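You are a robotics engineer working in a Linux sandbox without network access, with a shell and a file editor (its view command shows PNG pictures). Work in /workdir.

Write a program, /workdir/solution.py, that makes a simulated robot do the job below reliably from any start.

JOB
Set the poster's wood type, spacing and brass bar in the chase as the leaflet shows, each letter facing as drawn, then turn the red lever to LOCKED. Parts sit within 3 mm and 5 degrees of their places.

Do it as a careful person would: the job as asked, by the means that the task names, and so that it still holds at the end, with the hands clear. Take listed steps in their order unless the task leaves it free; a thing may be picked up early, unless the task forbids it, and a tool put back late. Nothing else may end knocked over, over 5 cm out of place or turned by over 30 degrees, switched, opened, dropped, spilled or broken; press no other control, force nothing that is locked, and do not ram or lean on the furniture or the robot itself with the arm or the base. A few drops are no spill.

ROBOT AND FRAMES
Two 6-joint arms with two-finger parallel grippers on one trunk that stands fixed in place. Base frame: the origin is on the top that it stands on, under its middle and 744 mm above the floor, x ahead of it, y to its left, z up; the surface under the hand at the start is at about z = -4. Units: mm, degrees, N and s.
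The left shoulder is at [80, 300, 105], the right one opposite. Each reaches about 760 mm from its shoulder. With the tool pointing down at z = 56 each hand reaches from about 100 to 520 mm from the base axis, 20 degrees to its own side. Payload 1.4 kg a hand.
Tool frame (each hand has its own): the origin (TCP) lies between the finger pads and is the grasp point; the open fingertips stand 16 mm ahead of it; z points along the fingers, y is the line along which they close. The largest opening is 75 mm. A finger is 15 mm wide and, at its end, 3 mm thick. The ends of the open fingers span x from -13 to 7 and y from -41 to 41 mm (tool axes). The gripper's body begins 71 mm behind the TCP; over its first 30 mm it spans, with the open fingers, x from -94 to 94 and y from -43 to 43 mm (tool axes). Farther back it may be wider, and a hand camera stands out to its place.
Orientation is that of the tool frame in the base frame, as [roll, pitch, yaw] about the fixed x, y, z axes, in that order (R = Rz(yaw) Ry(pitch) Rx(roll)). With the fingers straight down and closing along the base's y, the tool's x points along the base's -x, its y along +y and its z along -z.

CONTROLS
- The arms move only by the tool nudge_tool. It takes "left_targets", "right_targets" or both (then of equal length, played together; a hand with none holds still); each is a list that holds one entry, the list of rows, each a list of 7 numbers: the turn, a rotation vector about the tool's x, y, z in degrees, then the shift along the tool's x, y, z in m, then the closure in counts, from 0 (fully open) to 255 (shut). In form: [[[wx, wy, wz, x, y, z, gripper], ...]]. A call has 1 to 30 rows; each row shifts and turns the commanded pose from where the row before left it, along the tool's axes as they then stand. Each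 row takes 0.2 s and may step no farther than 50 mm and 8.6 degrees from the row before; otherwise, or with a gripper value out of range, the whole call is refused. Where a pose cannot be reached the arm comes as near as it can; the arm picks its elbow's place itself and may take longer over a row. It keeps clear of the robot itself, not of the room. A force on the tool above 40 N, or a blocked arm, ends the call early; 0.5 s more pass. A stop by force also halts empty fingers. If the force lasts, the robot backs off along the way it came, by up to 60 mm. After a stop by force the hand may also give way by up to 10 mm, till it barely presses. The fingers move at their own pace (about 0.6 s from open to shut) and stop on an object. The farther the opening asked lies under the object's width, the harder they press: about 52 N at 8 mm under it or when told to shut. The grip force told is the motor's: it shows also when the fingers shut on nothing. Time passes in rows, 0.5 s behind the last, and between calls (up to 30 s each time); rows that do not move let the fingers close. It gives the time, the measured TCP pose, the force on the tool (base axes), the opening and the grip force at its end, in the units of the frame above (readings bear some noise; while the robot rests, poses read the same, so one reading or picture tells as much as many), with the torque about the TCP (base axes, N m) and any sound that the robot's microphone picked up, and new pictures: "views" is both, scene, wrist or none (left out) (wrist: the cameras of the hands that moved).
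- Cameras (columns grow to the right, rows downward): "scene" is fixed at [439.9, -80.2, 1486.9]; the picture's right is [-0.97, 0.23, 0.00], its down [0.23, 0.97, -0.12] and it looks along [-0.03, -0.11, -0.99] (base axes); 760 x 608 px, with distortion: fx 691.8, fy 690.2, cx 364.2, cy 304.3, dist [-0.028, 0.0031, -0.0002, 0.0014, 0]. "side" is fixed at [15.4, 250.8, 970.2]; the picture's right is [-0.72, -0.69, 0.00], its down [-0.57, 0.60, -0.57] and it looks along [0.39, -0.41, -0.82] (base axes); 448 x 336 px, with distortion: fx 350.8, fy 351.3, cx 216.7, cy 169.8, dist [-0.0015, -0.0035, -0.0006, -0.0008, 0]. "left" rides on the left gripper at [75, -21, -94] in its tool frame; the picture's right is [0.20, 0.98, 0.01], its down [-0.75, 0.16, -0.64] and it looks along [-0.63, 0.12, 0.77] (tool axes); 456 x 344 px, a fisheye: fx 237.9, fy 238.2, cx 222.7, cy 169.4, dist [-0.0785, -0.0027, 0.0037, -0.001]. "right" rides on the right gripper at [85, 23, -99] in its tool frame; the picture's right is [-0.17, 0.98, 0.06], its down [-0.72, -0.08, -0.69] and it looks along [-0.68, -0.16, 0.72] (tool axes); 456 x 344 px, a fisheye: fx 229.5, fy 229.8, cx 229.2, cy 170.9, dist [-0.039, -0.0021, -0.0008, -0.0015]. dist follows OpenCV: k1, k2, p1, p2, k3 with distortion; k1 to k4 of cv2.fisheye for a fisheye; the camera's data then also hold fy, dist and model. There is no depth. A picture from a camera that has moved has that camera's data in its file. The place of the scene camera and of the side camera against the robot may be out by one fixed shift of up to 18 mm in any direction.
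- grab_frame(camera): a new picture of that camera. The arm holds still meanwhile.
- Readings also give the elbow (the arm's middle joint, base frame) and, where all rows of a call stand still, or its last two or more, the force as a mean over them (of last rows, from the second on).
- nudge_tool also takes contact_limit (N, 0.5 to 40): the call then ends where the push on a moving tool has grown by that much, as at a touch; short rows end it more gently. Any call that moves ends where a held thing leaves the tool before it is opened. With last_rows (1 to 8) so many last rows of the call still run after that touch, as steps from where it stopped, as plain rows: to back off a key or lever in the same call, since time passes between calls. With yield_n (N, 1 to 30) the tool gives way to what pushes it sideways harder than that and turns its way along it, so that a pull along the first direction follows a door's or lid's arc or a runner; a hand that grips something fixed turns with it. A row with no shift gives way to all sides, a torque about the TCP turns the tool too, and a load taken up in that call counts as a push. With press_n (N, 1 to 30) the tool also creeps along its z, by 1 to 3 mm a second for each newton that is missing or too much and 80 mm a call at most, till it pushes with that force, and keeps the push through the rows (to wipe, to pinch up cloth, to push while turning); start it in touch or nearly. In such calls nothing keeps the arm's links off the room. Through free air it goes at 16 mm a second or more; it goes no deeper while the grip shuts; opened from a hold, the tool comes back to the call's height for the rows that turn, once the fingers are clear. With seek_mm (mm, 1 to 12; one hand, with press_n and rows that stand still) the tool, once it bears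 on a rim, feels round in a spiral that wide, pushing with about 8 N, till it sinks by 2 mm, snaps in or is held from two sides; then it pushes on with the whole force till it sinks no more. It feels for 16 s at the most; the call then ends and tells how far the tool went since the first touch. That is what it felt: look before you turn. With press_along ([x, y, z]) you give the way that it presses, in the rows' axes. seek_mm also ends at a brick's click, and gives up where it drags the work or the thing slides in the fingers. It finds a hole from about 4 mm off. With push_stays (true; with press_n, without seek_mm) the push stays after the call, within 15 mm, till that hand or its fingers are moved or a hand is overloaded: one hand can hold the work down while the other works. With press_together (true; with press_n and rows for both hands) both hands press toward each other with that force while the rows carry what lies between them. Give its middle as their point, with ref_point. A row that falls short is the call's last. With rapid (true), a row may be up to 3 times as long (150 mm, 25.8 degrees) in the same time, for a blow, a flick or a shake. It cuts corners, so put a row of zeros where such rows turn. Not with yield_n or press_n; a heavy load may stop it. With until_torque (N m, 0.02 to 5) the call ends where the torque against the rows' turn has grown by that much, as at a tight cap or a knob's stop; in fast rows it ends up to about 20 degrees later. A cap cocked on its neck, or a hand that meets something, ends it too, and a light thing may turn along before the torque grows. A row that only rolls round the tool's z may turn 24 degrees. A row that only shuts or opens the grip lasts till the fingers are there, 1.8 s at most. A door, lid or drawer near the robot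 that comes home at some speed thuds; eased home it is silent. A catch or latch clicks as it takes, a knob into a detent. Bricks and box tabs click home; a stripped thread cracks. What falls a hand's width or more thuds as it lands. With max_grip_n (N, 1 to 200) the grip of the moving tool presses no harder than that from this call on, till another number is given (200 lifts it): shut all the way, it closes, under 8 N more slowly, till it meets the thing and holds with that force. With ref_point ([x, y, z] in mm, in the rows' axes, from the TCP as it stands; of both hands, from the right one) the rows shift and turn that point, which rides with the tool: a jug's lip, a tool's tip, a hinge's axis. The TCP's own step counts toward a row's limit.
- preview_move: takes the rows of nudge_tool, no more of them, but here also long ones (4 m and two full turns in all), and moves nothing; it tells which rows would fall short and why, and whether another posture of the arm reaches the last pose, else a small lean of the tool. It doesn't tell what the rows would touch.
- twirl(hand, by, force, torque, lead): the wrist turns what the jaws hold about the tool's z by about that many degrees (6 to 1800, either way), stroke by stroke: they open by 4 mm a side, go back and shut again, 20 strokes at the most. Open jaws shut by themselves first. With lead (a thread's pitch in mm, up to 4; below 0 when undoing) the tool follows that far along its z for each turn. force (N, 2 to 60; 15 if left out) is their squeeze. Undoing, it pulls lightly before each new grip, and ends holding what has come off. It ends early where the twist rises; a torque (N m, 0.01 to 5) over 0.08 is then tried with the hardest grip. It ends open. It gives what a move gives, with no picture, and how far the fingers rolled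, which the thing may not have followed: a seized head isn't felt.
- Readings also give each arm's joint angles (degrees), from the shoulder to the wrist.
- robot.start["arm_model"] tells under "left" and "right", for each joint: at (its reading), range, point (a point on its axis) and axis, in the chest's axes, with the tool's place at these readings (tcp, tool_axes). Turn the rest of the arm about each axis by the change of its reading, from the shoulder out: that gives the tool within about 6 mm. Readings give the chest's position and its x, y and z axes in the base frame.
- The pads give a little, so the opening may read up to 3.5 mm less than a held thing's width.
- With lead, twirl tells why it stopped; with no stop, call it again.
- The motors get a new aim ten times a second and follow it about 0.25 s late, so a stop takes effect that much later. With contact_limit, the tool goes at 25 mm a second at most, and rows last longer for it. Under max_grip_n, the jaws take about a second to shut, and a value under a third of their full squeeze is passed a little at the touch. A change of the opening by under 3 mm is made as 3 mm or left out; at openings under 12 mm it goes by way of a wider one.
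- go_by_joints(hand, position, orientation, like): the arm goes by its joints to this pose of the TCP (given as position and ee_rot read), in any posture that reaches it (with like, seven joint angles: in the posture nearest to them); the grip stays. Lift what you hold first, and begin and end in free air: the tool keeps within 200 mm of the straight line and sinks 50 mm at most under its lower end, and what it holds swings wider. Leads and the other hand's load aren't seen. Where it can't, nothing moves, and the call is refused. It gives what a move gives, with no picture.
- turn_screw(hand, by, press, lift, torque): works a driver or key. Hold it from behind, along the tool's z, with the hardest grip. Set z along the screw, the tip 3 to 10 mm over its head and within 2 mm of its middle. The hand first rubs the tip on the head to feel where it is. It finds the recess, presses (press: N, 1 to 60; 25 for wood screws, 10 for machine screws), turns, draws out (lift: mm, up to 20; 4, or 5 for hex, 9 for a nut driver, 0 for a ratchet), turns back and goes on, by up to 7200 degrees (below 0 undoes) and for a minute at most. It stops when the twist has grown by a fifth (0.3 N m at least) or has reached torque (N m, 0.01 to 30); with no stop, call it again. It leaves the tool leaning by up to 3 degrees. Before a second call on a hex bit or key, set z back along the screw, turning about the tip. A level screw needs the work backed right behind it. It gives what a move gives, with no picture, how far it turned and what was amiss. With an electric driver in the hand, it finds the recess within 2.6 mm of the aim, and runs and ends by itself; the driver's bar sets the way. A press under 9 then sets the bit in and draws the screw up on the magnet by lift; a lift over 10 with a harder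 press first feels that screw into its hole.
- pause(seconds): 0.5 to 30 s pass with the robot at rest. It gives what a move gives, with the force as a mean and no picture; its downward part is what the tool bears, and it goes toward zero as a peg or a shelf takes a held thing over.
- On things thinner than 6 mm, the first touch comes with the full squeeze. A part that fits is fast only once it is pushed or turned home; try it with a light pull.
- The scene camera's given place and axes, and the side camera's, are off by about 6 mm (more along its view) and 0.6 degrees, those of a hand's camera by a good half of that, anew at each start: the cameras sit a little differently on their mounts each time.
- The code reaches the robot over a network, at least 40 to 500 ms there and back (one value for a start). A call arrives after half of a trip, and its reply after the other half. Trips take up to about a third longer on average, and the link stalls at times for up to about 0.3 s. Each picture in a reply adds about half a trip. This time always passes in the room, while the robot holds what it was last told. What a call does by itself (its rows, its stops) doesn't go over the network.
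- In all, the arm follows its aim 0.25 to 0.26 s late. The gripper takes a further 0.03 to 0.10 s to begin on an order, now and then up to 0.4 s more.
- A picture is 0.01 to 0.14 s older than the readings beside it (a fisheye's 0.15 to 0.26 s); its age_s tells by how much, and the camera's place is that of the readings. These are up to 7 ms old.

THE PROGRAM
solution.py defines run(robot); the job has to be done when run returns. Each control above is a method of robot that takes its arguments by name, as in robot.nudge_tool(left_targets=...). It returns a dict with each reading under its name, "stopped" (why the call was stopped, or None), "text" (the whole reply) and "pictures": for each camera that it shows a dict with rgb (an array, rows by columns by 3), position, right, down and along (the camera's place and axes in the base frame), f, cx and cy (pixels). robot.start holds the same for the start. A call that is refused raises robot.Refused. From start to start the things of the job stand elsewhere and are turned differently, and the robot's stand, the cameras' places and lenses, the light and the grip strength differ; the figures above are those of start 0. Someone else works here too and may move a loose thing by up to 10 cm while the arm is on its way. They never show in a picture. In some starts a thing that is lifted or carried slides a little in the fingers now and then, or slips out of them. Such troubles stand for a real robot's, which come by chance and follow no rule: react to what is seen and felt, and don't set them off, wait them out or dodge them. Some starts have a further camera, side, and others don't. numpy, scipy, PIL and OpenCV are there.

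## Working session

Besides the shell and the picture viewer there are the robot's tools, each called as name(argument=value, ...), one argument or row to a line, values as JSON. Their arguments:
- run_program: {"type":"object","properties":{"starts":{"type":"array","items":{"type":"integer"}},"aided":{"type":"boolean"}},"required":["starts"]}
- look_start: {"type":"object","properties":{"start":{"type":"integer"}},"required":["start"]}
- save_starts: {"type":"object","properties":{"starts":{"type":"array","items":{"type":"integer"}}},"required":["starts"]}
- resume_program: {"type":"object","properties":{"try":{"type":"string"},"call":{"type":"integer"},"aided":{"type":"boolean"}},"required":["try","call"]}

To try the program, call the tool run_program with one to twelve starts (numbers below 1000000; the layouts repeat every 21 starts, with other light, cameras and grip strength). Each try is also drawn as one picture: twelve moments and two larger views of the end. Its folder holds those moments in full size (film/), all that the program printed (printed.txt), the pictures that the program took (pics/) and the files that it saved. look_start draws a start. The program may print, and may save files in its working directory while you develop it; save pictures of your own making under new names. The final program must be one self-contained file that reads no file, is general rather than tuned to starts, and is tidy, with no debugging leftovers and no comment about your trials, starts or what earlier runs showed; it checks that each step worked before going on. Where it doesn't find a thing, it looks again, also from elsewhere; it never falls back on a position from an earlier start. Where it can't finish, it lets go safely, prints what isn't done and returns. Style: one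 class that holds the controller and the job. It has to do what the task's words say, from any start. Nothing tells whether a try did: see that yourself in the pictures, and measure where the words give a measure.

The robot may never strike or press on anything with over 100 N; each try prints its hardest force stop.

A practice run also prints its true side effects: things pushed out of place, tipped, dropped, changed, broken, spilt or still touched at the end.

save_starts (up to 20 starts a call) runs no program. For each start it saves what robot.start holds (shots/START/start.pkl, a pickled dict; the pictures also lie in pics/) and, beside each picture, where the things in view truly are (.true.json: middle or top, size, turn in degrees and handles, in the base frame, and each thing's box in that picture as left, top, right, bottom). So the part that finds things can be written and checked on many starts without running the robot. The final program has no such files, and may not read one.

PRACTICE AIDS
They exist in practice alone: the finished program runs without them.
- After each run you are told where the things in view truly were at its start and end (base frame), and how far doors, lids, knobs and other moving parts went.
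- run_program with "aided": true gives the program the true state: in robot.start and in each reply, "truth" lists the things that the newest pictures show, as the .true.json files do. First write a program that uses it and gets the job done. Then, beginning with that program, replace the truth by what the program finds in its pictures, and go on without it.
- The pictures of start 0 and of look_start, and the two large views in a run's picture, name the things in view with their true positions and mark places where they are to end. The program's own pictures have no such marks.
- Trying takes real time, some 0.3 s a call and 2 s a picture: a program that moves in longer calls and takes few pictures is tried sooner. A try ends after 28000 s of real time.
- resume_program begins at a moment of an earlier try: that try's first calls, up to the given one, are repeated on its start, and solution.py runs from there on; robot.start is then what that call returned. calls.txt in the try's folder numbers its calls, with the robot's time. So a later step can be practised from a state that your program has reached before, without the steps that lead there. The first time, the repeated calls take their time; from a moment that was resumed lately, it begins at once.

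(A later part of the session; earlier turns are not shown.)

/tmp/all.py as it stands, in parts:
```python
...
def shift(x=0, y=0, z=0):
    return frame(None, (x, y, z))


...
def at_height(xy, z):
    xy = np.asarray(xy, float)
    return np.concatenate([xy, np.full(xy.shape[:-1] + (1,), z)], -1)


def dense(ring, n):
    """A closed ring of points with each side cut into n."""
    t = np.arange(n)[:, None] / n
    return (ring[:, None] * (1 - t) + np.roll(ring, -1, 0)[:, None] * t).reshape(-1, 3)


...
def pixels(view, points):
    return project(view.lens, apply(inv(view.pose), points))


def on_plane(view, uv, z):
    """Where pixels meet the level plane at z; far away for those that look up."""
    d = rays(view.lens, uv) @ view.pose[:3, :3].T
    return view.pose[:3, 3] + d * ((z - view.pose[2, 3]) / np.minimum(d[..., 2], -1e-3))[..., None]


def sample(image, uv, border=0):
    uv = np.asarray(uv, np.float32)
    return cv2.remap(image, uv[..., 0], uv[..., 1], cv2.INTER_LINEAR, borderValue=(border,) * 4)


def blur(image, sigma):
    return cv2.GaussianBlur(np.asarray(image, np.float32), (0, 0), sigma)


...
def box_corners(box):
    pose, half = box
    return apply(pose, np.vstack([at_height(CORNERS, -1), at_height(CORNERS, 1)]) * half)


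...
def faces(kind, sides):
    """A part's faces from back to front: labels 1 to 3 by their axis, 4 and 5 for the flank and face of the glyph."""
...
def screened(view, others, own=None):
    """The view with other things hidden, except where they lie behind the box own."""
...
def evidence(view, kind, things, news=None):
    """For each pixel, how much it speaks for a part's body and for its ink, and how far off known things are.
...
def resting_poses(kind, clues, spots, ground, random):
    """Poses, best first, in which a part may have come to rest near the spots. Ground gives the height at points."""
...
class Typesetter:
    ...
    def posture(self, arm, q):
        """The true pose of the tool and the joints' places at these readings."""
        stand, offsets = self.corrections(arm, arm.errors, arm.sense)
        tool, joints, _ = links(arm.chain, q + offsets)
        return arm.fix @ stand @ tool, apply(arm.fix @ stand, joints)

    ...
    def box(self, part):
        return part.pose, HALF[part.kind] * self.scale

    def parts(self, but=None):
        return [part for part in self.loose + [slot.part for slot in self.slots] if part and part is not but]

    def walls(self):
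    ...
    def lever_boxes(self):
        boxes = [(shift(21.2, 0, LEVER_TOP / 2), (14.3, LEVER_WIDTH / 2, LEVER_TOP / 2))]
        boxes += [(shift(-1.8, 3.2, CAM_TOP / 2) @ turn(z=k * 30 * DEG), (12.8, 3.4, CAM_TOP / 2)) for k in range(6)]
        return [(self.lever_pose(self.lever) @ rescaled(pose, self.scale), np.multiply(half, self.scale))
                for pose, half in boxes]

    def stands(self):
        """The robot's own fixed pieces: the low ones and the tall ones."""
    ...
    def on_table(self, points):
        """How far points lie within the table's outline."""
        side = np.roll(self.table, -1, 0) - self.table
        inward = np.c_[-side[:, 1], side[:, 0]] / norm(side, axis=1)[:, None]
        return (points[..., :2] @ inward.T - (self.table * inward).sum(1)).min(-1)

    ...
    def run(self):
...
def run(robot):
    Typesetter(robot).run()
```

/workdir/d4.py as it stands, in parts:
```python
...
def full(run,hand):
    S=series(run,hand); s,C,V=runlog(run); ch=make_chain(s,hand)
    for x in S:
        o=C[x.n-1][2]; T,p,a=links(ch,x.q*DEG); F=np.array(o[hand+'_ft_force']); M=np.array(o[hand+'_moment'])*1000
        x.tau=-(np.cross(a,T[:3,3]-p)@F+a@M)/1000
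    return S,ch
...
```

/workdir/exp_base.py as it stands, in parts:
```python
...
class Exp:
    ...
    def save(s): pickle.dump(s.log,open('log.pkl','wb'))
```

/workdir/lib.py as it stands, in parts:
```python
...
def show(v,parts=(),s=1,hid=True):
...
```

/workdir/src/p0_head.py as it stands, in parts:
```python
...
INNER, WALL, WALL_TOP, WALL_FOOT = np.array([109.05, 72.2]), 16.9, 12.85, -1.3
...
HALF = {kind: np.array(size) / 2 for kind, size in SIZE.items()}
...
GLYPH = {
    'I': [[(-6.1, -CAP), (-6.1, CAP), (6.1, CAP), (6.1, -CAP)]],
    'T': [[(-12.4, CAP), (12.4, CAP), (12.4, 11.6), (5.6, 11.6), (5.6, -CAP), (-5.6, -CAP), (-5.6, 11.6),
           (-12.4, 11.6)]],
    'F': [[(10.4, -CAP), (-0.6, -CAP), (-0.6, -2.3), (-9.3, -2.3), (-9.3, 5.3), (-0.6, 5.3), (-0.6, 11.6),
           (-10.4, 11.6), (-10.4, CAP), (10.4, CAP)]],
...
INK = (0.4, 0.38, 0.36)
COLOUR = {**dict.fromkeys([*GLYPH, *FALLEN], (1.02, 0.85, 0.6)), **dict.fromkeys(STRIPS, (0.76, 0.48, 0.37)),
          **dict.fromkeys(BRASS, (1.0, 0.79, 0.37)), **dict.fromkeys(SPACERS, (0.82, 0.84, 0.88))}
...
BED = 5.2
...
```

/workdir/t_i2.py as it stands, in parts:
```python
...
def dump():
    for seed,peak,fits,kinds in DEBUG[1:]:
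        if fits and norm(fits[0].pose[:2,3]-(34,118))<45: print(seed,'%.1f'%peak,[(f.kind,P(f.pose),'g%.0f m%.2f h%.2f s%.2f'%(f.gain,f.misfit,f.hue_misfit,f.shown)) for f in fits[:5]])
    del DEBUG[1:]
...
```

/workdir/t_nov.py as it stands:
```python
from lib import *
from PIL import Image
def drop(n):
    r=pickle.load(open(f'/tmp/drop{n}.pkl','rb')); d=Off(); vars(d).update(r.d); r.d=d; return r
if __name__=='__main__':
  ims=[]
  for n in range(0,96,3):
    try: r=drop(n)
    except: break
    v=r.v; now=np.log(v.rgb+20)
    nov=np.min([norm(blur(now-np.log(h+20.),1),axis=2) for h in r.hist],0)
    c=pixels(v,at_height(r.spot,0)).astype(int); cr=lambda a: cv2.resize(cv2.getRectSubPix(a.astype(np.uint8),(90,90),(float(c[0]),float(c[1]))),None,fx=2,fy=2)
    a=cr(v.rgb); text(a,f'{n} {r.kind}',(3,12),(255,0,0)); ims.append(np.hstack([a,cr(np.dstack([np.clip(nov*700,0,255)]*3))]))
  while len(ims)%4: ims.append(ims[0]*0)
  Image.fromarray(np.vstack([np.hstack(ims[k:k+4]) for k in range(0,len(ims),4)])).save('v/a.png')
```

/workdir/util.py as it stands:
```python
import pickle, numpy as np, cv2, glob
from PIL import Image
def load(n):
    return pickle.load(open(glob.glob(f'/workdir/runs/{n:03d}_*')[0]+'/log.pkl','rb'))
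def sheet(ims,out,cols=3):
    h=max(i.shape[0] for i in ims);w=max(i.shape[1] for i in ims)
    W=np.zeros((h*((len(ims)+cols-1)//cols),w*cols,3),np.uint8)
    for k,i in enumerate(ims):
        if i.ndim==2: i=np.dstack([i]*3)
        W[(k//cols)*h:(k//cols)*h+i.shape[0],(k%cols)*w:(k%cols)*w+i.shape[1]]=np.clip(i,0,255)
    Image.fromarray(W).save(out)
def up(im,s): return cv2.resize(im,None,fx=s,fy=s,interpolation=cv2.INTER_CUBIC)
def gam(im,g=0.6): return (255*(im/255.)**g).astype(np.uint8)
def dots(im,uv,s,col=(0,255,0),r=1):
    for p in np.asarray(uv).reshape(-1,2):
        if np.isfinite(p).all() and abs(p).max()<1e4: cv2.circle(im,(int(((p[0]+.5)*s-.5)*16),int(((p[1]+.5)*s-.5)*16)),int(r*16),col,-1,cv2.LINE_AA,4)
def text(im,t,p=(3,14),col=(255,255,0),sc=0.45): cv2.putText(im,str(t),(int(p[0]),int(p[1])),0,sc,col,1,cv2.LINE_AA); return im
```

run_program(
  starts=[322,323],
)

```text
start 322: the program ran to its end; ended at 1406 s after 790 calls; force stops 0; side effects: none; picture: runs/038_start322/film.png
truly, at the start (base frame, mm): poster letter p middle [141.0, -169.0, 12.0], turned 53.0 degrees; poster letter r middle [184.0, -22.0, 12.0], turned 50.0 degrees; poster letter i middle [615.0, -470.0, 12.0], turned -123.0 degrees; poster letter n middle [425.0, 39.0, 12.0], turned 159.0 degrees; poster letter t middle [132.0, -631.0, 12.0], turned 69.0 degrees; narrow spacing block middle [394.0, -507.0, 7.0], turned 98.0 degrees; reglet strip middle [121.0, 144.0, 7.0], turned 89.0 degrees; poster letter f middle [356.0, 26.0, 12.0], turned -111.0 degrees; poster letter a middle [203.0, -461.0, 12.0], turned 95.0 degrees; poster letter i middle [244.0, -92.0, 12.0], turned 55.0 degrees; poster letter r middle [274.0, -614.0, 12.0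], turned 65.0 degrees; wide spacing block middle [207.0, -390.0, 7.0], turned -35.0 degrees; reglet strip middle [290.0, -439.0, 7.0], turned 114.0 degrees; poster letter m middle [504.0, -538.0, 12.0], turned 33.0 degrees; poster letter a middle [365.0, 131.0, 12.0], turned -10.0 degrees; poster letter y middle [386.0, -43.0, 12.0], turned -147.0 degrees
truly, at the end (base frame, mm): poster letter p middle [434.0, -280.0, 17.0], turned -84.0 degrees; poster letter r middle [430.0, -250.0, 17.0], turned -84.0 degrees; poster letter i middle [372.0, -233.0, 17.0], turned 96.0 degrees; poster letter n middle [425.0, -202.0, 17.0], turned -84.0 degrees; poster letter t middle [422.0, -171.0, 17.0], turned -84.0 degrees; narrow spacing block middle [310.0, -186.0, 13.0], turned 96.0 degrees; reglet strip middle [343.0, -226.0, 13.0], turned -84.0 degrees; poster letter f middle [378.0, -288.0, 17.0], turned -84.0 degrees; poster letter a middle [374.0, -258.0, 17.0], turned -84.0 degrees; poster letter i middle [428.0, -227.0, 17.0], turned -84.0 degrees; poster letter r middle [369.0, -210.0, 17.0], turned -84.0 degrees; wide spacing block middle [365.0, -170.0, 13.0], turned 96.0 degrees; reglet strip middle [399.0, -220.0, 13.0], turned -84.0 degrees; poster letter m middle [321.0, -285.0, 17.0], turned -84.0 degrees; poster letter a middle [316.0, -246.0, 17.0], turned -84.0 degrees; poster letter y middle [313.0, -212.0, 17.0], turned -84.0 degrees

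start 323: the program ran to its end; ended at 1775 s after 912 calls; force stops 0; side effects: none; picture: runs/038_start323/film.png
truly, at the start (base frame, mm): poster letter p middle [307.0, 252.0, 6.0], turned 27.0 degrees; poster letter r middle [214.0, -129.0, 6.0], turned -139.0 degrees; poster letter i middle [459.0, -114.0, 6.0], turned -78.0 degrees; poster letter n middle [87.0, 31.0, 6.0], turned 16.0 degrees; poster letter t middle [145.0, 232.0, 6.0], turned 120.0 degrees; narrow spacing block middle [172.0, -17.0, 2.0], turned 50.0 degrees; reglet strip middle [396.0, 321.0, 2.0], turned 154.0 degrees; poster letter f middle [484.0, 120.0, 6.0], turned -5.0 degrees; poster letter a middle [127.0, -181.0, 6.0], turned 157.0 degrees; poster letter i middle [167.0, 134.0, 6.0], turned 35.0 degrees; poster letter r middle [259.0, 382.0, 6.0], turned 34.0 degrees; wide spacing block middle [387.0, 454.0, 2.0], turned 117.0 degrees; reglet strip middle [222.0, -373.0, 2.0], turned -175.0 degrees; poster letter m middle [212.0, -215.0, 6.0], turned 154.0 degrees; poster letter a middle [379.0, -68.0, 6.0], turned -35.0 degrees; poster letter y middle [278.0, -114.0, 6.0], turned -17.0 degrees
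truly, at the end (base frame, mm): poster letter p middle [414.0, 48.0, 10.0], turned -92.0 degrees; poster letter r middle [415.0, 75.0, 10.0], turned -92.0 degrees; poster letter i middle [364.0, 98.0, 10.0], turned -92.0 degrees; poster letter n middle [416.0, 118.0, 10.0], turned -92.0 degrees; poster letter t middle [417.0, 147.0, 10.0], turned -92.0 degrees; narrow spacing block middle [418.0, 169.0, 6.0], turned -92.0 degrees; reglet strip middle [390.0, 107.0, 6.0], turned -92.0 degrees; poster letter f middle [363.0, 47.0, 10.0], turned -92.0 degrees; poster letter a middle [312.0, 94.0, 10.0], turned -92.0 degrees; poster letter i middle [416.0, 96.0, 10.0], turned -92.0 degrees; poster letter r middle [365.0, 120.0, 10.0], turned -92.0 degrees; wide spacing block middle [366.0, 156.0, 6.0], turned -92.0 degrees; reglet strip middle [338.0, 108.0, 6.0], turned -92.0 degrees; poster letter m middle [311.0, 57.0, 10.0], turned -92.0 degrees; poster letter a middle [363.0, 75.0, 10.0], turned -92.0 degrees; poster letter y middle [313.0, 125.0, 10.0], turned -92.0 degrees
```

```bash
cd /workdir && cat src/p1_geometry.py && cat lib.py t_x.py && cat j_drop.py
```

```text
# ---------------------------------------------------------------- geometry


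def rot(vector):
    return cv2.Rodrigues(np.asarray(vector, float).reshape(3, 1))[0]


def rotvec(R):
    return Rotation.from_matrix(R).as_rotvec()


def frame(R=None, p=(0, 0, 0)):
    T = np.eye(4)
    if R is not None:
        T[:3, :3] = R
    T[:3, 3] = p
    return T


def shift(x=0, y=0, z=0):
    return frame(None, (x, y, z))


def turn(x=0, y=0, z=0):
    return frame(rot((x, y, z)))


def twist(x):
    return frame(rot(x[3:6]), x[:3])


def inv(T):
    return frame(T[:3, :3].T, -T[:3, :3].T @ T[:3, 3])


def rescaled(T, factor):
    return frame(T[:3, :3], T[:3, 3] * factor)


def apply(T, points):
    return np.asarray(points, float) @ T[:3, :3].T + T[:3, 3]


def between(A, B):
    """The shift and the turn that lead from A to B, in A's axes."""
    D = inv(A) @ B
    return np.r_[D[:3, 3], rotvec(D[:3, :3])]


def wrap(angle, period=2 * np.pi):
    return (angle + period / 2) % period - period / 2


def yaw_of(T):
    return np.arctan2(-T[0, 1], T[1, 1])


def axes_frame(axes, position):
    U, _, V = np.linalg.svd(np.array(axes, float).T)
    return frame(U @ V, position)


def at_height(xy, z):
    xy = np.asarray(xy, float)
    return np.concatenate([xy, np.full(xy.shape[:-1] + (1,), z)], -1)


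def dense(ring, n):
    """A closed ring of points with each side cut into n."""
    t = np.arange(n)[:, None] / n
    return (ring[:, None] * (1 - t) + np.roll(ring, -1, 0)[:, None] * t).reshape(-1, 3)


def box_distance(points, box):
    """Distance of points from a box (pose of its middle, half sizes); negative inside."""
    pose, half = box
    d = np.abs((points - pose[:3, 3]) @ pose[:3, :3]) - half
    return norm(np.maximum(d, 0), axis=-1) + np.minimum(d.max(-1), 0)


# -------------------------------------------------------------- kinematics


def make_chain(start, hand):
    model = start['arm_model'][hand]
    chest = axes_frame(start['chest axes'], start['chest position'])
    axis = np.array(model['axis'], float)[JOINTS] @ chest[:3, :3].T
    return Record(at=np.radians(model['at'])[JOINTS], range=np.radians(model['range'])[JOINTS],
                  point=apply(chest, np.array(model['point'], float)[JOINTS]),
                  axis=axis / norm(axis, axis=1)[:, None],
                  tool=chest @ axes_frame(model['tool_axes'], model['tcp']))


def links(chain, q):
    """The tool's pose, and a point and the axis of each joint."""
    R, p = np.eye(3), np.zeros(3)
    points, axes = np.zeros((6, 3)), np.zeros((6, 3))
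    for j in range(6):
        points[j], axes[j] = R @ chain.point[j] + p, R @ chain.axis[j]
        R = R @ rot(chain.axis[j] * (q[j] - chain.at[j]))
        p = points[j] - R @ chain.point[j]
    return frame(R, p) @ chain.tool, points, axes


def forward(chain, q):
    return links(chain, q)[0]


def in_range(chain, q, margin=0.005):
    return np.clip(q, chain.range[:, 0] + margin, chain.range[:, 1] - margin)


def inverse(chain, goal, seed=None):
    """Joint angles for a tool pose, near the seed or else with the elbow up; None if there are none."""
    if seed is None:
        wrist = apply(goal, WRIST) - chain.point[0]
        bearing, sense = np.arctan2(wrist[1], wrist[0]), np.sign(chain.axis[0][2])
        seed = [sense * bearing, 0.35, 1.5, 1.2, np.pi / 2, sense * wrap(bearing - yaw_of(goal))]
    q, weight = np.array(seed, float), np.array([1, 1, 1, 200, 200, 200.0])
    for _ in range(20):
        T, points, axes = links(chain, q)
        error = weight * np.r_[goal[:3, 3] - T[:3, 3], rotvec(goal[:3, :3] @ T[:3, :3].T)]
        if np.abs(error).max() < 1e-2:
            q[5] = wrap(q[5])
            return q
        J = np.vstack([np.cross(axes, T[:3, 3] - points).T, axes.T]) * weight[:, None]
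        step = np.linalg.solve(J.T @ J + np.eye(6), J.T @ error)
        q += step * min(1, 0.5 / np.abs(step).max())
    return None


# ----------------------------------------------------------------- cameras


def project(lens, P):
    """Pixels of points given in the camera's frame."""
    k = lens['dist']
    if lens['model'] == 'fisheye':
        r = np.hypot(P[..., 0], P[..., 1]) + 1e-12
        t = np.minimum(np.arctan2(r, P[..., 2]), 1.5)
        gain = t * np.polyval([*k[3::-1], 1], t * t) / r
        x, y = P[..., 0] * gain, P[..., 1] * gain
    else:
        z = np.maximum(P[..., 2], np.hypot(P[..., 0], P[..., 1]) / 1.5 + 1e-6)
        x, y = distort(k, P[..., 0] / z, P[..., 1] / z)
    return np.stack([lens['f'] * x + lens['cx'], lens['fy'] * y + lens['cy']], -1)


def distort(k, a, b):
    r2 = a * a + b * b
    gain = 1 + r2 * (k[0] + r2 * (k[1] + r2 * k[4]))
    return (a * gain + 2 * k[2] * a * b + k[3] * (r2 + 2 * a * a),
            b * gain + k[2] * (r2 + 2 * b * b) + 2 * k[3] * a * b)


def rays(lens, uv):
    """Directions of pixels, in the camera's frame."""
    uv, k = np.asarray(uv, float), lens['dist']
    x, y = (uv[..., 0] - lens['cx']) / lens['f'], (uv[..., 1] - lens['cy']) / lens['fy']
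    if lens['model'] == 'fisheye':
        t = d = np.hypot(x, y) + 1e-12
        for _ in range(10):
            t = np.minimum(d / np.polyval([*k[3::-1], 1], t * t), 1.5)
        return np.stack([x * np.sin(t) / d, y * np.sin(t) / d, np.cos(t)], -1)
    a, b = x, y
    for _ in range(8):
        u, v = distort(k, a, b)
        a, b = a + x - u, b + y - v
    d = np.stack([a, b, np.ones_like(a)], -1)
    return d / norm(d, axis=-1, keepdims=True)


def pixels(view, points):
    return project(view.lens, apply(inv(view.pose), points))


def on_plane(view, uv, z):
    """Where pixels meet the level plane at z; far away for those that look up."""
    d = rays(view.lens, uv) @ view.pose[:3, :3].T
    return view.pose[:3, 3] + d * ((z - view.pose[2, 3]) / np.minimum(d[..., 2], -1e-3))[..., None]


def sample(image, uv, border=0):
    uv = np.asarray(uv, np.float32)
    return cv2.remap(image, uv[..., 0], uv[..., 1], cv2.INTER_LINEAR, borderValue=(border,) * 4)


def blur(image, sigma):
    return cv2.GaussianBlur(np.asarray(image, np.float32), (0, 0), sigma)


def disc(radius):
    return cv2.getStructuringElement(cv2.MORPH_ELLIPSE, (2 * int(radius) + 1,) * 2)


def grow(mask, radius):
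    return cv2.dilate(mask.astype(np.uint8), disc(radius)) > 0


import glob
_s=''.join(open(_f).read() for _f in sorted(glob.glob('/workdir/src/p*.py'))); open('/tmp/all.py','w').write(_s); exec(compile(_s,'/tmp/all.py','exec')); say=print
from util import load,sheet,up,gam,dots,text,pickle
np.set_printoptions(suppress=True,linewidth=200,precision=2)
SCALE={0:1.143,1:1.044,2:1.028,3:1.12,4:.982,5:1.029,6:1.143,7:1.081,8:.994,9:1.093,10:1.071}
DEBUG=[0]
def P(T): return '(%.1f %.1f %.1f y%.1f t%.1f)' % (*T[:3, 3], yaw_of(T) / DEG, np.arccos(min(abs(T[2, 2]), 1)) / DEG)
_R={}
def runlog(run):
    if run not in _R: _R.clear(); _R[run]=pickle.load(open(f'/workdir/runs/{run}/log.pkl','rb'))
    return _R[run]
def reply(run,n):
    out=dict(runlog(run)[1][n-1][2]); out['pictures']={k:{**p,'rgb':cv2.imdecode(p['rgb'],1)} for k,p in out.get('pictures',{}).items()}; return out
class Off(Typesetter):
    def __init__(s): pass
    def follow(s,*a,**k): pass
    def send(s,*a,**k): pass
    def park(s,*a,**k): pass
def state(run,i):
    """controller state at look i, its arm and the view (hand views only)"""
    start,C,V=runlog(run); n,hand,snap=V[i]; d=Off(); vars(d).update(pickle.loads(snap)); r=reply(run,n)
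    d.robot=Record(start=start,grab_frame=lambda camera:r,preview_move=lambda **k:dict(text='')); d.reading=r
    if hand=='scene': return d,None,None
    arm=[a for a in d.arms if a.hand==hand][0]; return d,arm,d.look(arm)
def show(v,parts=(),s=1,hid=True):
    im=np.clip(v.image*190,0,255).astype(np.uint8)
    if hid: im[v.hidden]=im[v.hidden]*[.6,.8,.6]+[0,30,0]
    im=up(im,s) if s!=1 else im
    for p in parts:
        c=box_corners((p.pose,HALF[p.kind]*v.scale)); uv=(pixels(v,dense(c[4:],6))+.5)*s-.5
        cv2.polylines(im,[(uv*16).astype(np.int32)],True,(0,0,255),1,cv2.LINE_AA,4); text(im,p.kind[:3],uv.max(0),(255,0,0))
    return im
from lib import *
from PIL import Image
import sys
def sceneview(run,i):
    d,_,_=state(run,i); v=d.overhead(rescaled(d.scene,d.scale)); return d,v
ims=[]
if __name__=='__main__':
  for a in sys.argv[1:]:
    if '_' in a: run=a.replace('_','_start'); continue
    i,*xy=map(int,a.split(','))
    if runlog(run)[2][i][1]=='scene':
        d,v=sceneview(run,i); c=pixels(v,np.array([*(xy or (-40,0)),0.])).astype(int); im=cv2.resize(v.rgb.astype(np.uint8)[c[1]-86:c[1]+86,c[0]-114:c[0]+114],None,fx=2,fy=2,interpolation=cv2.INTER_CUBIC)
    else:
        d,arm,v=state(run,i); im=show(v,d.loose,1,False)
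    text(im,run[-3:]+':'+str(i),(5,15),(255,0,0)); ims.append(im)
  while len(ims)%3: ims.append(ims[0]*0)
  Image.fromarray(np.vstack([np.hstack(ims[k:k+3]) for k in range(0,len(ims),3)])).save('v/a.png')
def job(d):
    rng = np.random.default_rng(int(abs(d.robot.start['pictures']['scene']['position'][0]) * 100))
    def rigged():
        n = rng.choice([0, 4, 6])
        for _ in range(12):
            if sum(bool(s.part) for s in d.slots) >= n: break
            try: d.next_step()
            except RuntimeError: d.recover()
        todo = list(d.loose); todo.sort(key=lambda p: rng.random() - 0.35 * (p.kind not in GLYPH)); count = 0
        for part in todo:
            if count >= 12: break
            try:
                if not any(part is p for p in d.loose) or d.from_foot(d.arms[0], part.pose[:3, 3])[0] < 90: continue
                way = next(d.ways_to_take(part, (0,)), None)
                if not way: continue
                arm, grip = way; d.pick(arm, part, grip); d.overhead(rescaled(d.scene, d.scale)); d.rise(arm)
                spot = rng.uniform((-150, -110), (110, 110)) * d.scale
                if rng.random() < .25: spot = min(d.loose, key=lambda p: norm(p.pose[:2, 3] - part.pose[:2, 3])).pose[:2, 3] + rng.normal(0, 14, 2)
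                tools = [shift(*spot, 7) @ turn(z=a) @ inv(part.seat) for a in rng.uniform(0, 7, 12)]
                tool = next((t for t in tools if d.reaches(arm, t, 75, 15)), None)
                if tool is None: d.recover(); continue
                d.travel(arm, shift(z=HOVER + 12) @ tool)
                v = at_height(rng.normal(0, 9, 2), 0); poses = [shift(*v * k) @ arm.aim for k in (-1, -2, -1, 0, 1)]
                rows = d.rows(arm, poses, 0)
                for r in list(rows.values())[0][0][3:]: r[6] = int(max(255 * (1 - (arm.width + 7) / 75), 0))
                d.reading = d.robot.nudge_tool(**rows); d.read(arm); arm.aim = poses[-1]; arm.goal = arm.q; arm.load = None; d.grip(arm, 75); count += 1
                d.rise(arm, 70)
                for a in d.arms: d.park(a)
                d.overhead(rescaled(d.scene, d.scale)); say('DROP', part.kind, *spot.round(1), len(VIEWS) - 1)
                a0 = rng.uniform(0, 360)
                for a in (0, 120, 240):
                    try: arm, tool = d.stance(at_height(spot, 35), np.radians([a0 + a, a0 + a + 30, a0 + a - 30]), WIDEST, 15, 45)
                    except RuntimeError: continue
                    d.travel(arm, shift(z=HOVER) @ tool); say('CLOSE', d.sight_chase(arm, d.look(arm)), len(VIEWS) - 1)
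            except RuntimeError as e:
                say('RIG TROUBLE', e); d.recover()
    d.work = rigged
    d.run()
```

```bash
cd /workdir && export OMP_NUM_THREADS=1; ls /tmp/drop*.pkl | wc -l; python3 - <<'E'
from t_nov import *
T=pickle.load(open('/tmp/droptruth.pkl','rb'))
for n in range(55):
    r=drop(n); t=T[n]; print(n,r.run[-3:],r.kind,len(r.views),t and '%.0f z%.0f t%s'%(norm(t[0][:2]-r.spot),t[0][2],t[1]),end=' | ')
E
cat runs/038_start32*/printed.txt
```

```text
56
0 300 narrow 3 None | 1 300 F 3 18 z22 t74 | 2 300 R 3 14 z12 t0 | 3 301 reglet 2 6 z25 t1 | 4 301 F 3 117 z7 t90 | 5 302 reglet 3 10 z15 t77 | 6 302 R 3 39 z9 t90 | 7 302 9 3 None | 8 302 narrow 3 None | 9 302 M 2 56 z15 t90 | 10 302 I 3 79 z2 t90 | 11 302 Y 3 51 z6 t180 | 12 305 wide 3 11 z31 t0 | 13 305 M 3 1 z20 t25 | 14 305 reglet 3 66 z0 t90 | 15 305 Y 3 48 z11 t90 | 16 305 P 3 70 z6 t180 | 17 305 bar 3 None | 18 305 A 3 16 z6 t0 | 19 305 I 3 13 z12 t0 | 20 307 reglet 3 23 z2 t180 | 21 307 bar 3 None | 22 307 Y 3 6 z11 t0 | 23 307 reglet 3 33 z6 t90 | 24 307 T 3 91 z6 t180 | 25 307 9 3 None | 26 307 A 3 44 z6 t180 | 27 307 R 3 12 z11 t0 | 28 310 R 3 70 z7 t180 | 29 310 F 3 10 z12 t0 | 30 310 P 3 48 z9 t90 | 31 310 Y 3 40 z12 t180 | 32 310 R 3 69 z10 t90 | 33 310 bar 3 None | 34 310 narrow 3 None | 35 312 narrow 3 None | 36 312 reglet 3 17 z19 t84 | 37 312 A 3 31 z25 t0 | 38 312 F 3 126 z6 t90 | 39 312 9 2 None | 40 312 R 2 10 z25 t0 | 41 312 A 3 33 z6 t0 | 42 312 bar 3 None | 43 312 reglet 3 16 z24 t0 | 44 316 reglet 3 31 z2 t0 | 45 316 narrow 3 None | 46 316 wide 3 28 z10 t21 | 47 316 M 3 7 z11 t0 | 48 316 Y 3 24 z21 t90 | 49 316 A 3 32 z20 t148 | 50 316 R 3 51 z11 t180 | 51 316 P 3 24 z13 t90 | 52 316 R 3 91 z7 t180 | 53 316 A 2 66 z7 t180 | 54 316 F 3 59 z7 t90 | 
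```

```bash
cd /workdir && export OMP_NUM_THREADS=1; cat > t_res.py <<'E'
from t_nov import *
import lib,sys,time
TR=pickle.load(open('/tmp/droptruth.pkl','rb'))
def news_of(r):
    now=np.log(r.v.rgb+20); nov=np.min([norm(blur(now-np.log(h+20.),1),axis=2) for h in r.hist],0)
    return nov
def outline(im,v,pose,kind,off,s,col=(0,0,255)):
    c=box_corners((pose,HALF[kind]*v.scale))
    for idx in ([0,1,2,3],[4,5,6,7],[0,4],[1,5],[2,6],[3,7]):
        uv=(pixels(v,dense(c[idx],4))-off+.5)*s-.5
        cv2.polylines(im,[(uv*16).astype(np.int32)],True,(255,0,255) if idx[0]==4 and kind in GLYPH else col,1,cv2.LINE_AA,4)
def crop(v,c,n,s,poses=(),kind=None,img=None):
    uv=pixels(v,c).round(); off=uv-(n-1)/2
    img=np.clip(v.image*190,0,255) if img is None else img
    im=cv2.resize(cv2.getRectSubPix(img.astype(np.uint8),(n,n),tuple(map(float,uv))),None,fx=s,fy=s,interpolation=cv2.INTER_CUBIC)
    for p in poses: outline(im,v,p,kind,off,s)
    return im
def mosaic(ims,k,f='v/a.png'):
    ims=list(ims)
    while len(ims)%k: ims.append(ims[0]*0)
    Image.fromarray(np.vstack([np.hstack(ims[i:i+k]) for i in range(0,len(ims),k)])).save(f)
if __name__=='__main__':
    ims=[]
    for n in (1,13,46,49):
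        r=drop(n); ims+=[show(v,(),1,False) for v in r.views[:2]]+[crop(r.v,TR[n][0],86,4)[:,:344]]; ims[-1]=np.hstack([ims[-1],np.zeros((344,112,3),np.uint8)])
    mosaic(ims,3)
E
python3 t_res.py
```

```text
(no output)
```

View /workdir/v/a.png

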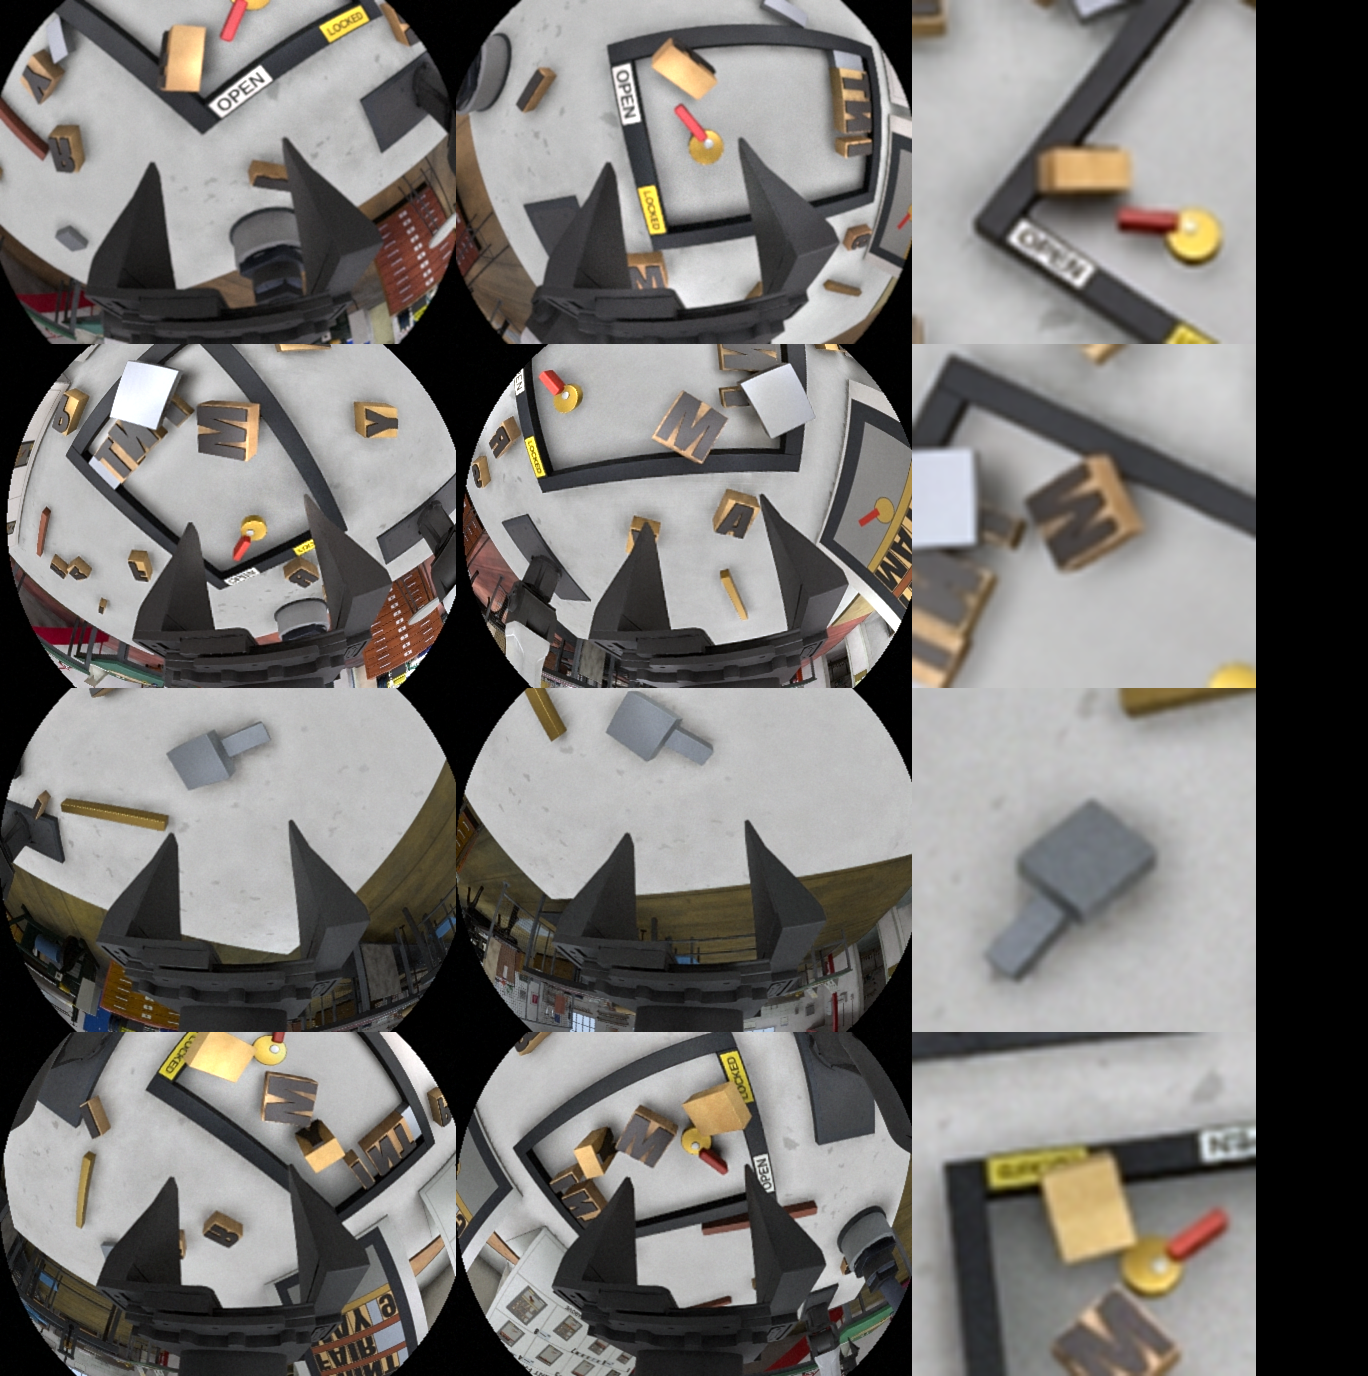

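```bash
cd /workdir && export OMP_NUM_THREADS=1; cat > t_res2.py <<'E'
from t_res import *
IRON,RED=(0.25,0.25,0.26),(1.0,0.35,0.35)
def surround(d):
    things=[(b,[IRON]) for b in d.walls()+d.stands()[0]]+[(b,[RED,COLOUR['bar']]) for b in d.lever_boxes()]
    things+=[(d.box(p),[COLOUR[p.kind],INK][:1+(p.kind in GLYPH)]) for p in d.parts()]
    H=np.full((1600,1200),-BED*d.scale,np.float32); o=np.array([600,800])
    for b in sorted([(shift(z=-1),at_height(INNER*d.scale,1))]+[b for b,_ in things],key=lambda b:box_corners(b)[:,2].max()):
        c=box_corners(b); cv2.fillConvexPoly(H,cv2.convexHull((c[:,:2]+o).round().astype(np.int32)),float(c[:,2].max()))
    H=cv2.erode(H,None)
    return things,lambda p: sample(H,p+o)
def over(r):
    d,v=r.d,r.v; things,ground=surround(d); nov=news_of(r); news=np.clip((nov-0.06)/0.2,0,1)
    spots=on_plane(v,np.indices(v.gray.shape).T[...,::-1].transpose(1,0,2),10)
    region=(d.on_table(spots)>5)
    robot=[]
    for arm in d.arms:
        tool,joints=d.posture(arm,arm.q); robot+=[(shift(*p),np.full(3,36)) for p in dense(np.vstack([joints[1:],tool[:3,3]]),5)[:-4]]
    v=screened(v,d.cards+robot+d.stands()[1])
    clue=evidence(v,r.kind,things,news*region); rng=np.random.default_rng(0)
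    w=np.maximum(blur(np.maximum(clue.faces[...,:2].max(2),0),2),0).ravel().astype(float)**3
    idx=rng.choice(len(w),300,p=w/w.sum())
    return clue,things,ground,resting_poses(r.kind,[clue],spots.reshape(-1,3)[idx,:2],ground,rng)
def one(n):
    r=drop(n); t=time.time(); clue,things,ground,(poses,sc)=over(r); p=poses[0]; T=TR[n]
    s='%d %s %.0f %s tilt %.0f/%s %.1fs'%(n,r.kind,sc[0],T and (p[:3,3]-T[0]).round(0),np.degrees(np.arccos(p[2,2])),T and T[1],time.time()-t)
    im=crop(r.v,T[0] if T else p[:3,3],56,3,[p],r.kind); text(im,f'{n} {r.kind}',(3,12),(255,0,0))
    return s,im,(poses,sc)
if __name__=='__main__':
    from multiprocessing import Pool
    R=Pool(2).map(one,range(55)); print(' | '.join(x[0] for x in R)); mosaic([x[1] for x in R],8); pickle.dump([x[2] for x in R],open('/tmp/over.pkl','wb'))
E
time python3 t_res2.py
```

```text
0 narrow 401 None tilt 180/None 1.9s | 1 F 860 [-5. -3. -1.] tilt 89/74 2.4s | 2 R 790 [-1.  1.  1.] tilt 2/0 2.5s | 3 reglet 1665 [ 3. -2. -1.] tilt 2/1 3.3s | 4 F 979 [ 0. -5.  0.] tilt 87/90 2.2s | 5 reglet 1820 [ 2.  1. -0.] tilt 99/77 3.3s | 6 R 821 [-1. -1.  0.] tilt 86/90 2.4s | 7 9 1061 None tilt 87/None 2.5s | 8 narrow 226 None tilt 177/None 2.1s | 9 M 1199 [1. 2. 0.] tilt 88/90 2.9s | 10 I 875 [0. 1. 0.] tilt 88/90 2.1s | 11 Y 1079 [ 3.  1. -0.] tilt 180/180 2.5s | 12 wide 949 [-2. -1.  1.] tilt 179/0 2.9s | 13 M 1338 [-0.  0. -1.] tilt 21/25 2.9s | 14 reglet 1345 [ 0. -3.  3.] tilt 6/90 3.5s | 15 Y 927 [-1.  1. -0.] tilt 90/90 2.5s | 16 P 973 [ 1.  1. -0.] tilt 180/180 2.5s | 17 bar 996 None tilt 72/None 3.6s | 18 A 961 [-0. -2. -0.] tilt 0/0 2.8s | 19 I 429 [-2. -1.  1.] tilt 3/0 2.1s | 20 reglet 2125 [ 0. -1. -1.] tilt 92/180 3.3s | 21 bar 1213 None tilt 15/None 3.3s | 22 Y 773 [-2.  1.  0.] tilt 0/0 2.4s | 23 reglet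 2465 [-2. -0. -0.] tilt 90/90 3.5s | 24 T 781 [-4. -2.  1.] tilt 170/180 2.5s | 25 9 528 None tilt 90/None 2.4s | 26 A 539 [-7. -2. 14.] tilt 121/180 2.6s | 27 R 668 [-2.  0.  1.] tilt 4/0 2.5s | 28 R 898 [-0.  1. -0.] tilt 180/180 2.3s | 29 F 709 [-2. -1.  1.] tilt 0/0 2.4s | 30 P 893 [-3.  4. -1.] tilt 90/90 2.4s | 31 Y 1106 [-0. -2.  1.] tilt 179/180 2.6s | 32 R 751 [-1.  5.  2.] tilt 81/90 2.5s | 33 bar 1743 None tilt 92/None 3.4s | 34 narrow -203 None tilt 177/None 2.0s | 35 narrow 86 None tilt 16/None 2.0s | 36 reglet 2451 [ 0.  0. -2.] tilt 86/84 3.2s | 37 A 480 [-0.  1. -1.] tilt 2/0 2.6s | 38 F -212 [-2. 36.  1.] tilt 166/90 2.4s | 39 9 -215 None tilt 3/None 2.3s | 40 R 594 [-1. -1. -1.] tilt 5/0 2.5s | 41 A 913 [-1.  1. -0.] tilt 0/0 2.6s | 42 bar 2165 None tilt 103/None 3.5s | 43 reglet 1576 [1. 2. 1.] tilt 169/0 3.3s | 44 reglet 2077 [ 0. -1. -0.] tilt 86/0 3.3s | 45 narrow 673 None tilt 180/None 1.9s | 46 wide 1202 [-0.  3. -1.] tilt 19/21 2.7s | 47 M 1141 [2. 0. 0.] tilt 0/0 2.6s | 48 Y 637 [ 0.  1. -0.] tilt 90/90 2.3s | 49 A 1125 [ 1.  1. -1.] tilt 154/148 2.5s | 50 R 1172 [1. 0. 1.] tilt 177/180 2.3s | 51 P 884 [2. 0. 1.] tilt 87/90 2.3s | 52 R 1040 [ 0. -3. -1.] tilt 179/180 2.4s | 53 A 1101 [ 2. -2. -1.] tilt 177/180 2.5s | 54 F 929 [-2.  3.  0.] tilt 90/90 2.4s
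real	1m16.206s
user	2m19.768s
sys	0m4.586s
```

View /workdir/v/a.png

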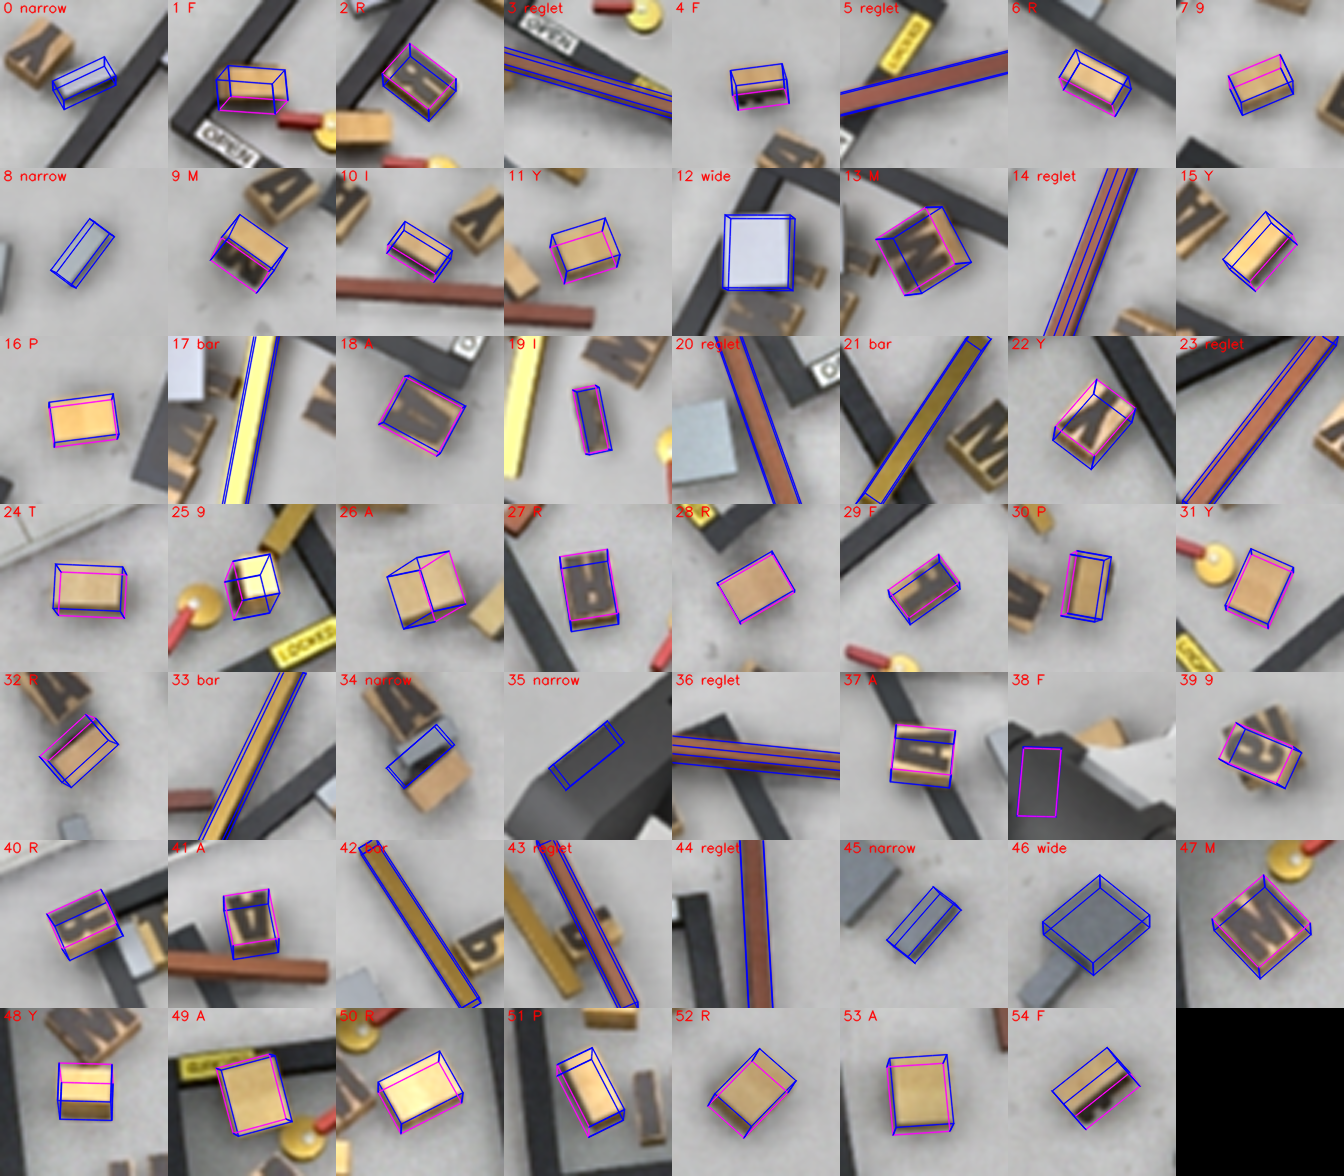

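```bash
cd /workdir && cat ed.py && grep -n "def upright" -B22 -A14 src/p2_edges.py | sed -n 1,60p; grep -n "HOVER" src/*.py | wc -l; grep -n "FALLEN\|RIGHTED\|ROLLED\|OTHER_SIDE" src/p[1-4]*.py
```

```text
import glob
def _find(a):
    hits=[p for p in sorted(glob.glob('/workdir/src/p*.py'))+['/workdir/dev.py'] if a in open(p).read()]
    assert hits,('NOT FOUND',a); return hits[0]
def rep(a,new):
    p=_find(a); s=open(p).read(); assert s.count(a)==1,('MANY',a); open(p,'w').write(s.replace(a,new))
def sub(a,b,new):
    p=_find(a); s=open(p).read(); i=s.index(a); j=s.index(b,i+len(a)); open(p,'w').write(s[:i]+new+s[j:])
91-    """Points on the outline of the fully open fingers as the hand's camera sees it."""
92-    lines = [((7.27, 1.98, 13.7), (7.29, 6.67, -12.77), np.linspace(0.08, 0.92, 10), (0, 1, 0)),
93-             ((7.29, 6.67, -12.77), (7.36, 18.79, -42), np.linspace(0.08, 0.85, 12), (0, 1, 0)),
94-             ((-1.9, -0.78, 15.53), (-15.61, -0.76, 0.39), np.linspace(0.25, 0.8, 4), (0, -1, 0)),
95-             ((-15.61, -0.76, 0.39), (-56.81, 2, -45), np.linspace(0.05, 0.9, 16), (0, -1, 0)),
96-             ((7.27, 0, 13.7), (7.27, 1.98, 13.7), (0.3, 0.5), (0, 0, 1))]
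97-    one = np.array([(a + t * np.subtract(b, a) + (0, WIDEST / 2, 0), np.subtract(b, a) / 10, outward)
98-                    for a, b, shares, outward in lines for t in shares])
99-    return np.concatenate([one, one * (1, -1, 1)]).transpose(1, 0, 2)
100-
101-
102-@functools.lru_cache(maxsize=64)
103-def finger_points(opening):
104-    """Points on the surface of each finger."""
105-    z = np.array([15.5, 12, 8, 4, 0, -4, -8, -13, -20, -30, -43, -57, -71])
106-    back, thick = (np.interp(-z, -FINGER[:, 0], FINGER[:, k]) for k in (1, 2))
107-    one = np.array([(x, opening / 2 + y, z[i]) for i in range(len(z))
108-                    for x in np.linspace(back[i], FINGER_FRONT, 4) for y in (0, thick[i])])
109-    return np.array([one, one * (1, -1, 1)])
110-
111-
112-@functools.lru_cache(maxsize=None)
113:def upright(tilt):
114-    """The tool's pose with its fingertips on the origin, pointing down and by tilt degrees ahead."""
115-    T = turn(y=np.pi - tilt * DEG)
116-    return shift(-apply(T, PAD)[0], 0, -apply(T, finger_points(0))[..., 2].min()) @ T
117-
118-
119-def clearance(points, boxes):
120-    middle = points.reshape(-1, 3).mean(0)
121-    return min([50] + [box_distance(points, box).min() for box in boxes if box_distance(middle, box) < 150])
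122-
123-
124-def finger_clearance(tool, opening, boxes):
125-    return clearance(apply(tool, np.vstack([*finger_points(opening), PALM])), boxes)
126-
127-
13
src/p4_parts.py:41:    if kind in FALLEN:
src/p4_parts.py:42:        points, spans = faces(FALLEN[kind], (-sides[2], sides[1], sides[0]))
src/p4_parts.py:70:    light = 0.55 + (gleam - 0.55) * np.abs(pose[2, [2, 1, 0, 0, 0] if kind in FALLEN else [0, 1, 2, 2, 2]])
src/p4_parts.py:288:    if fit.kind in FALLEN and fit.misfit > 0.13:
```

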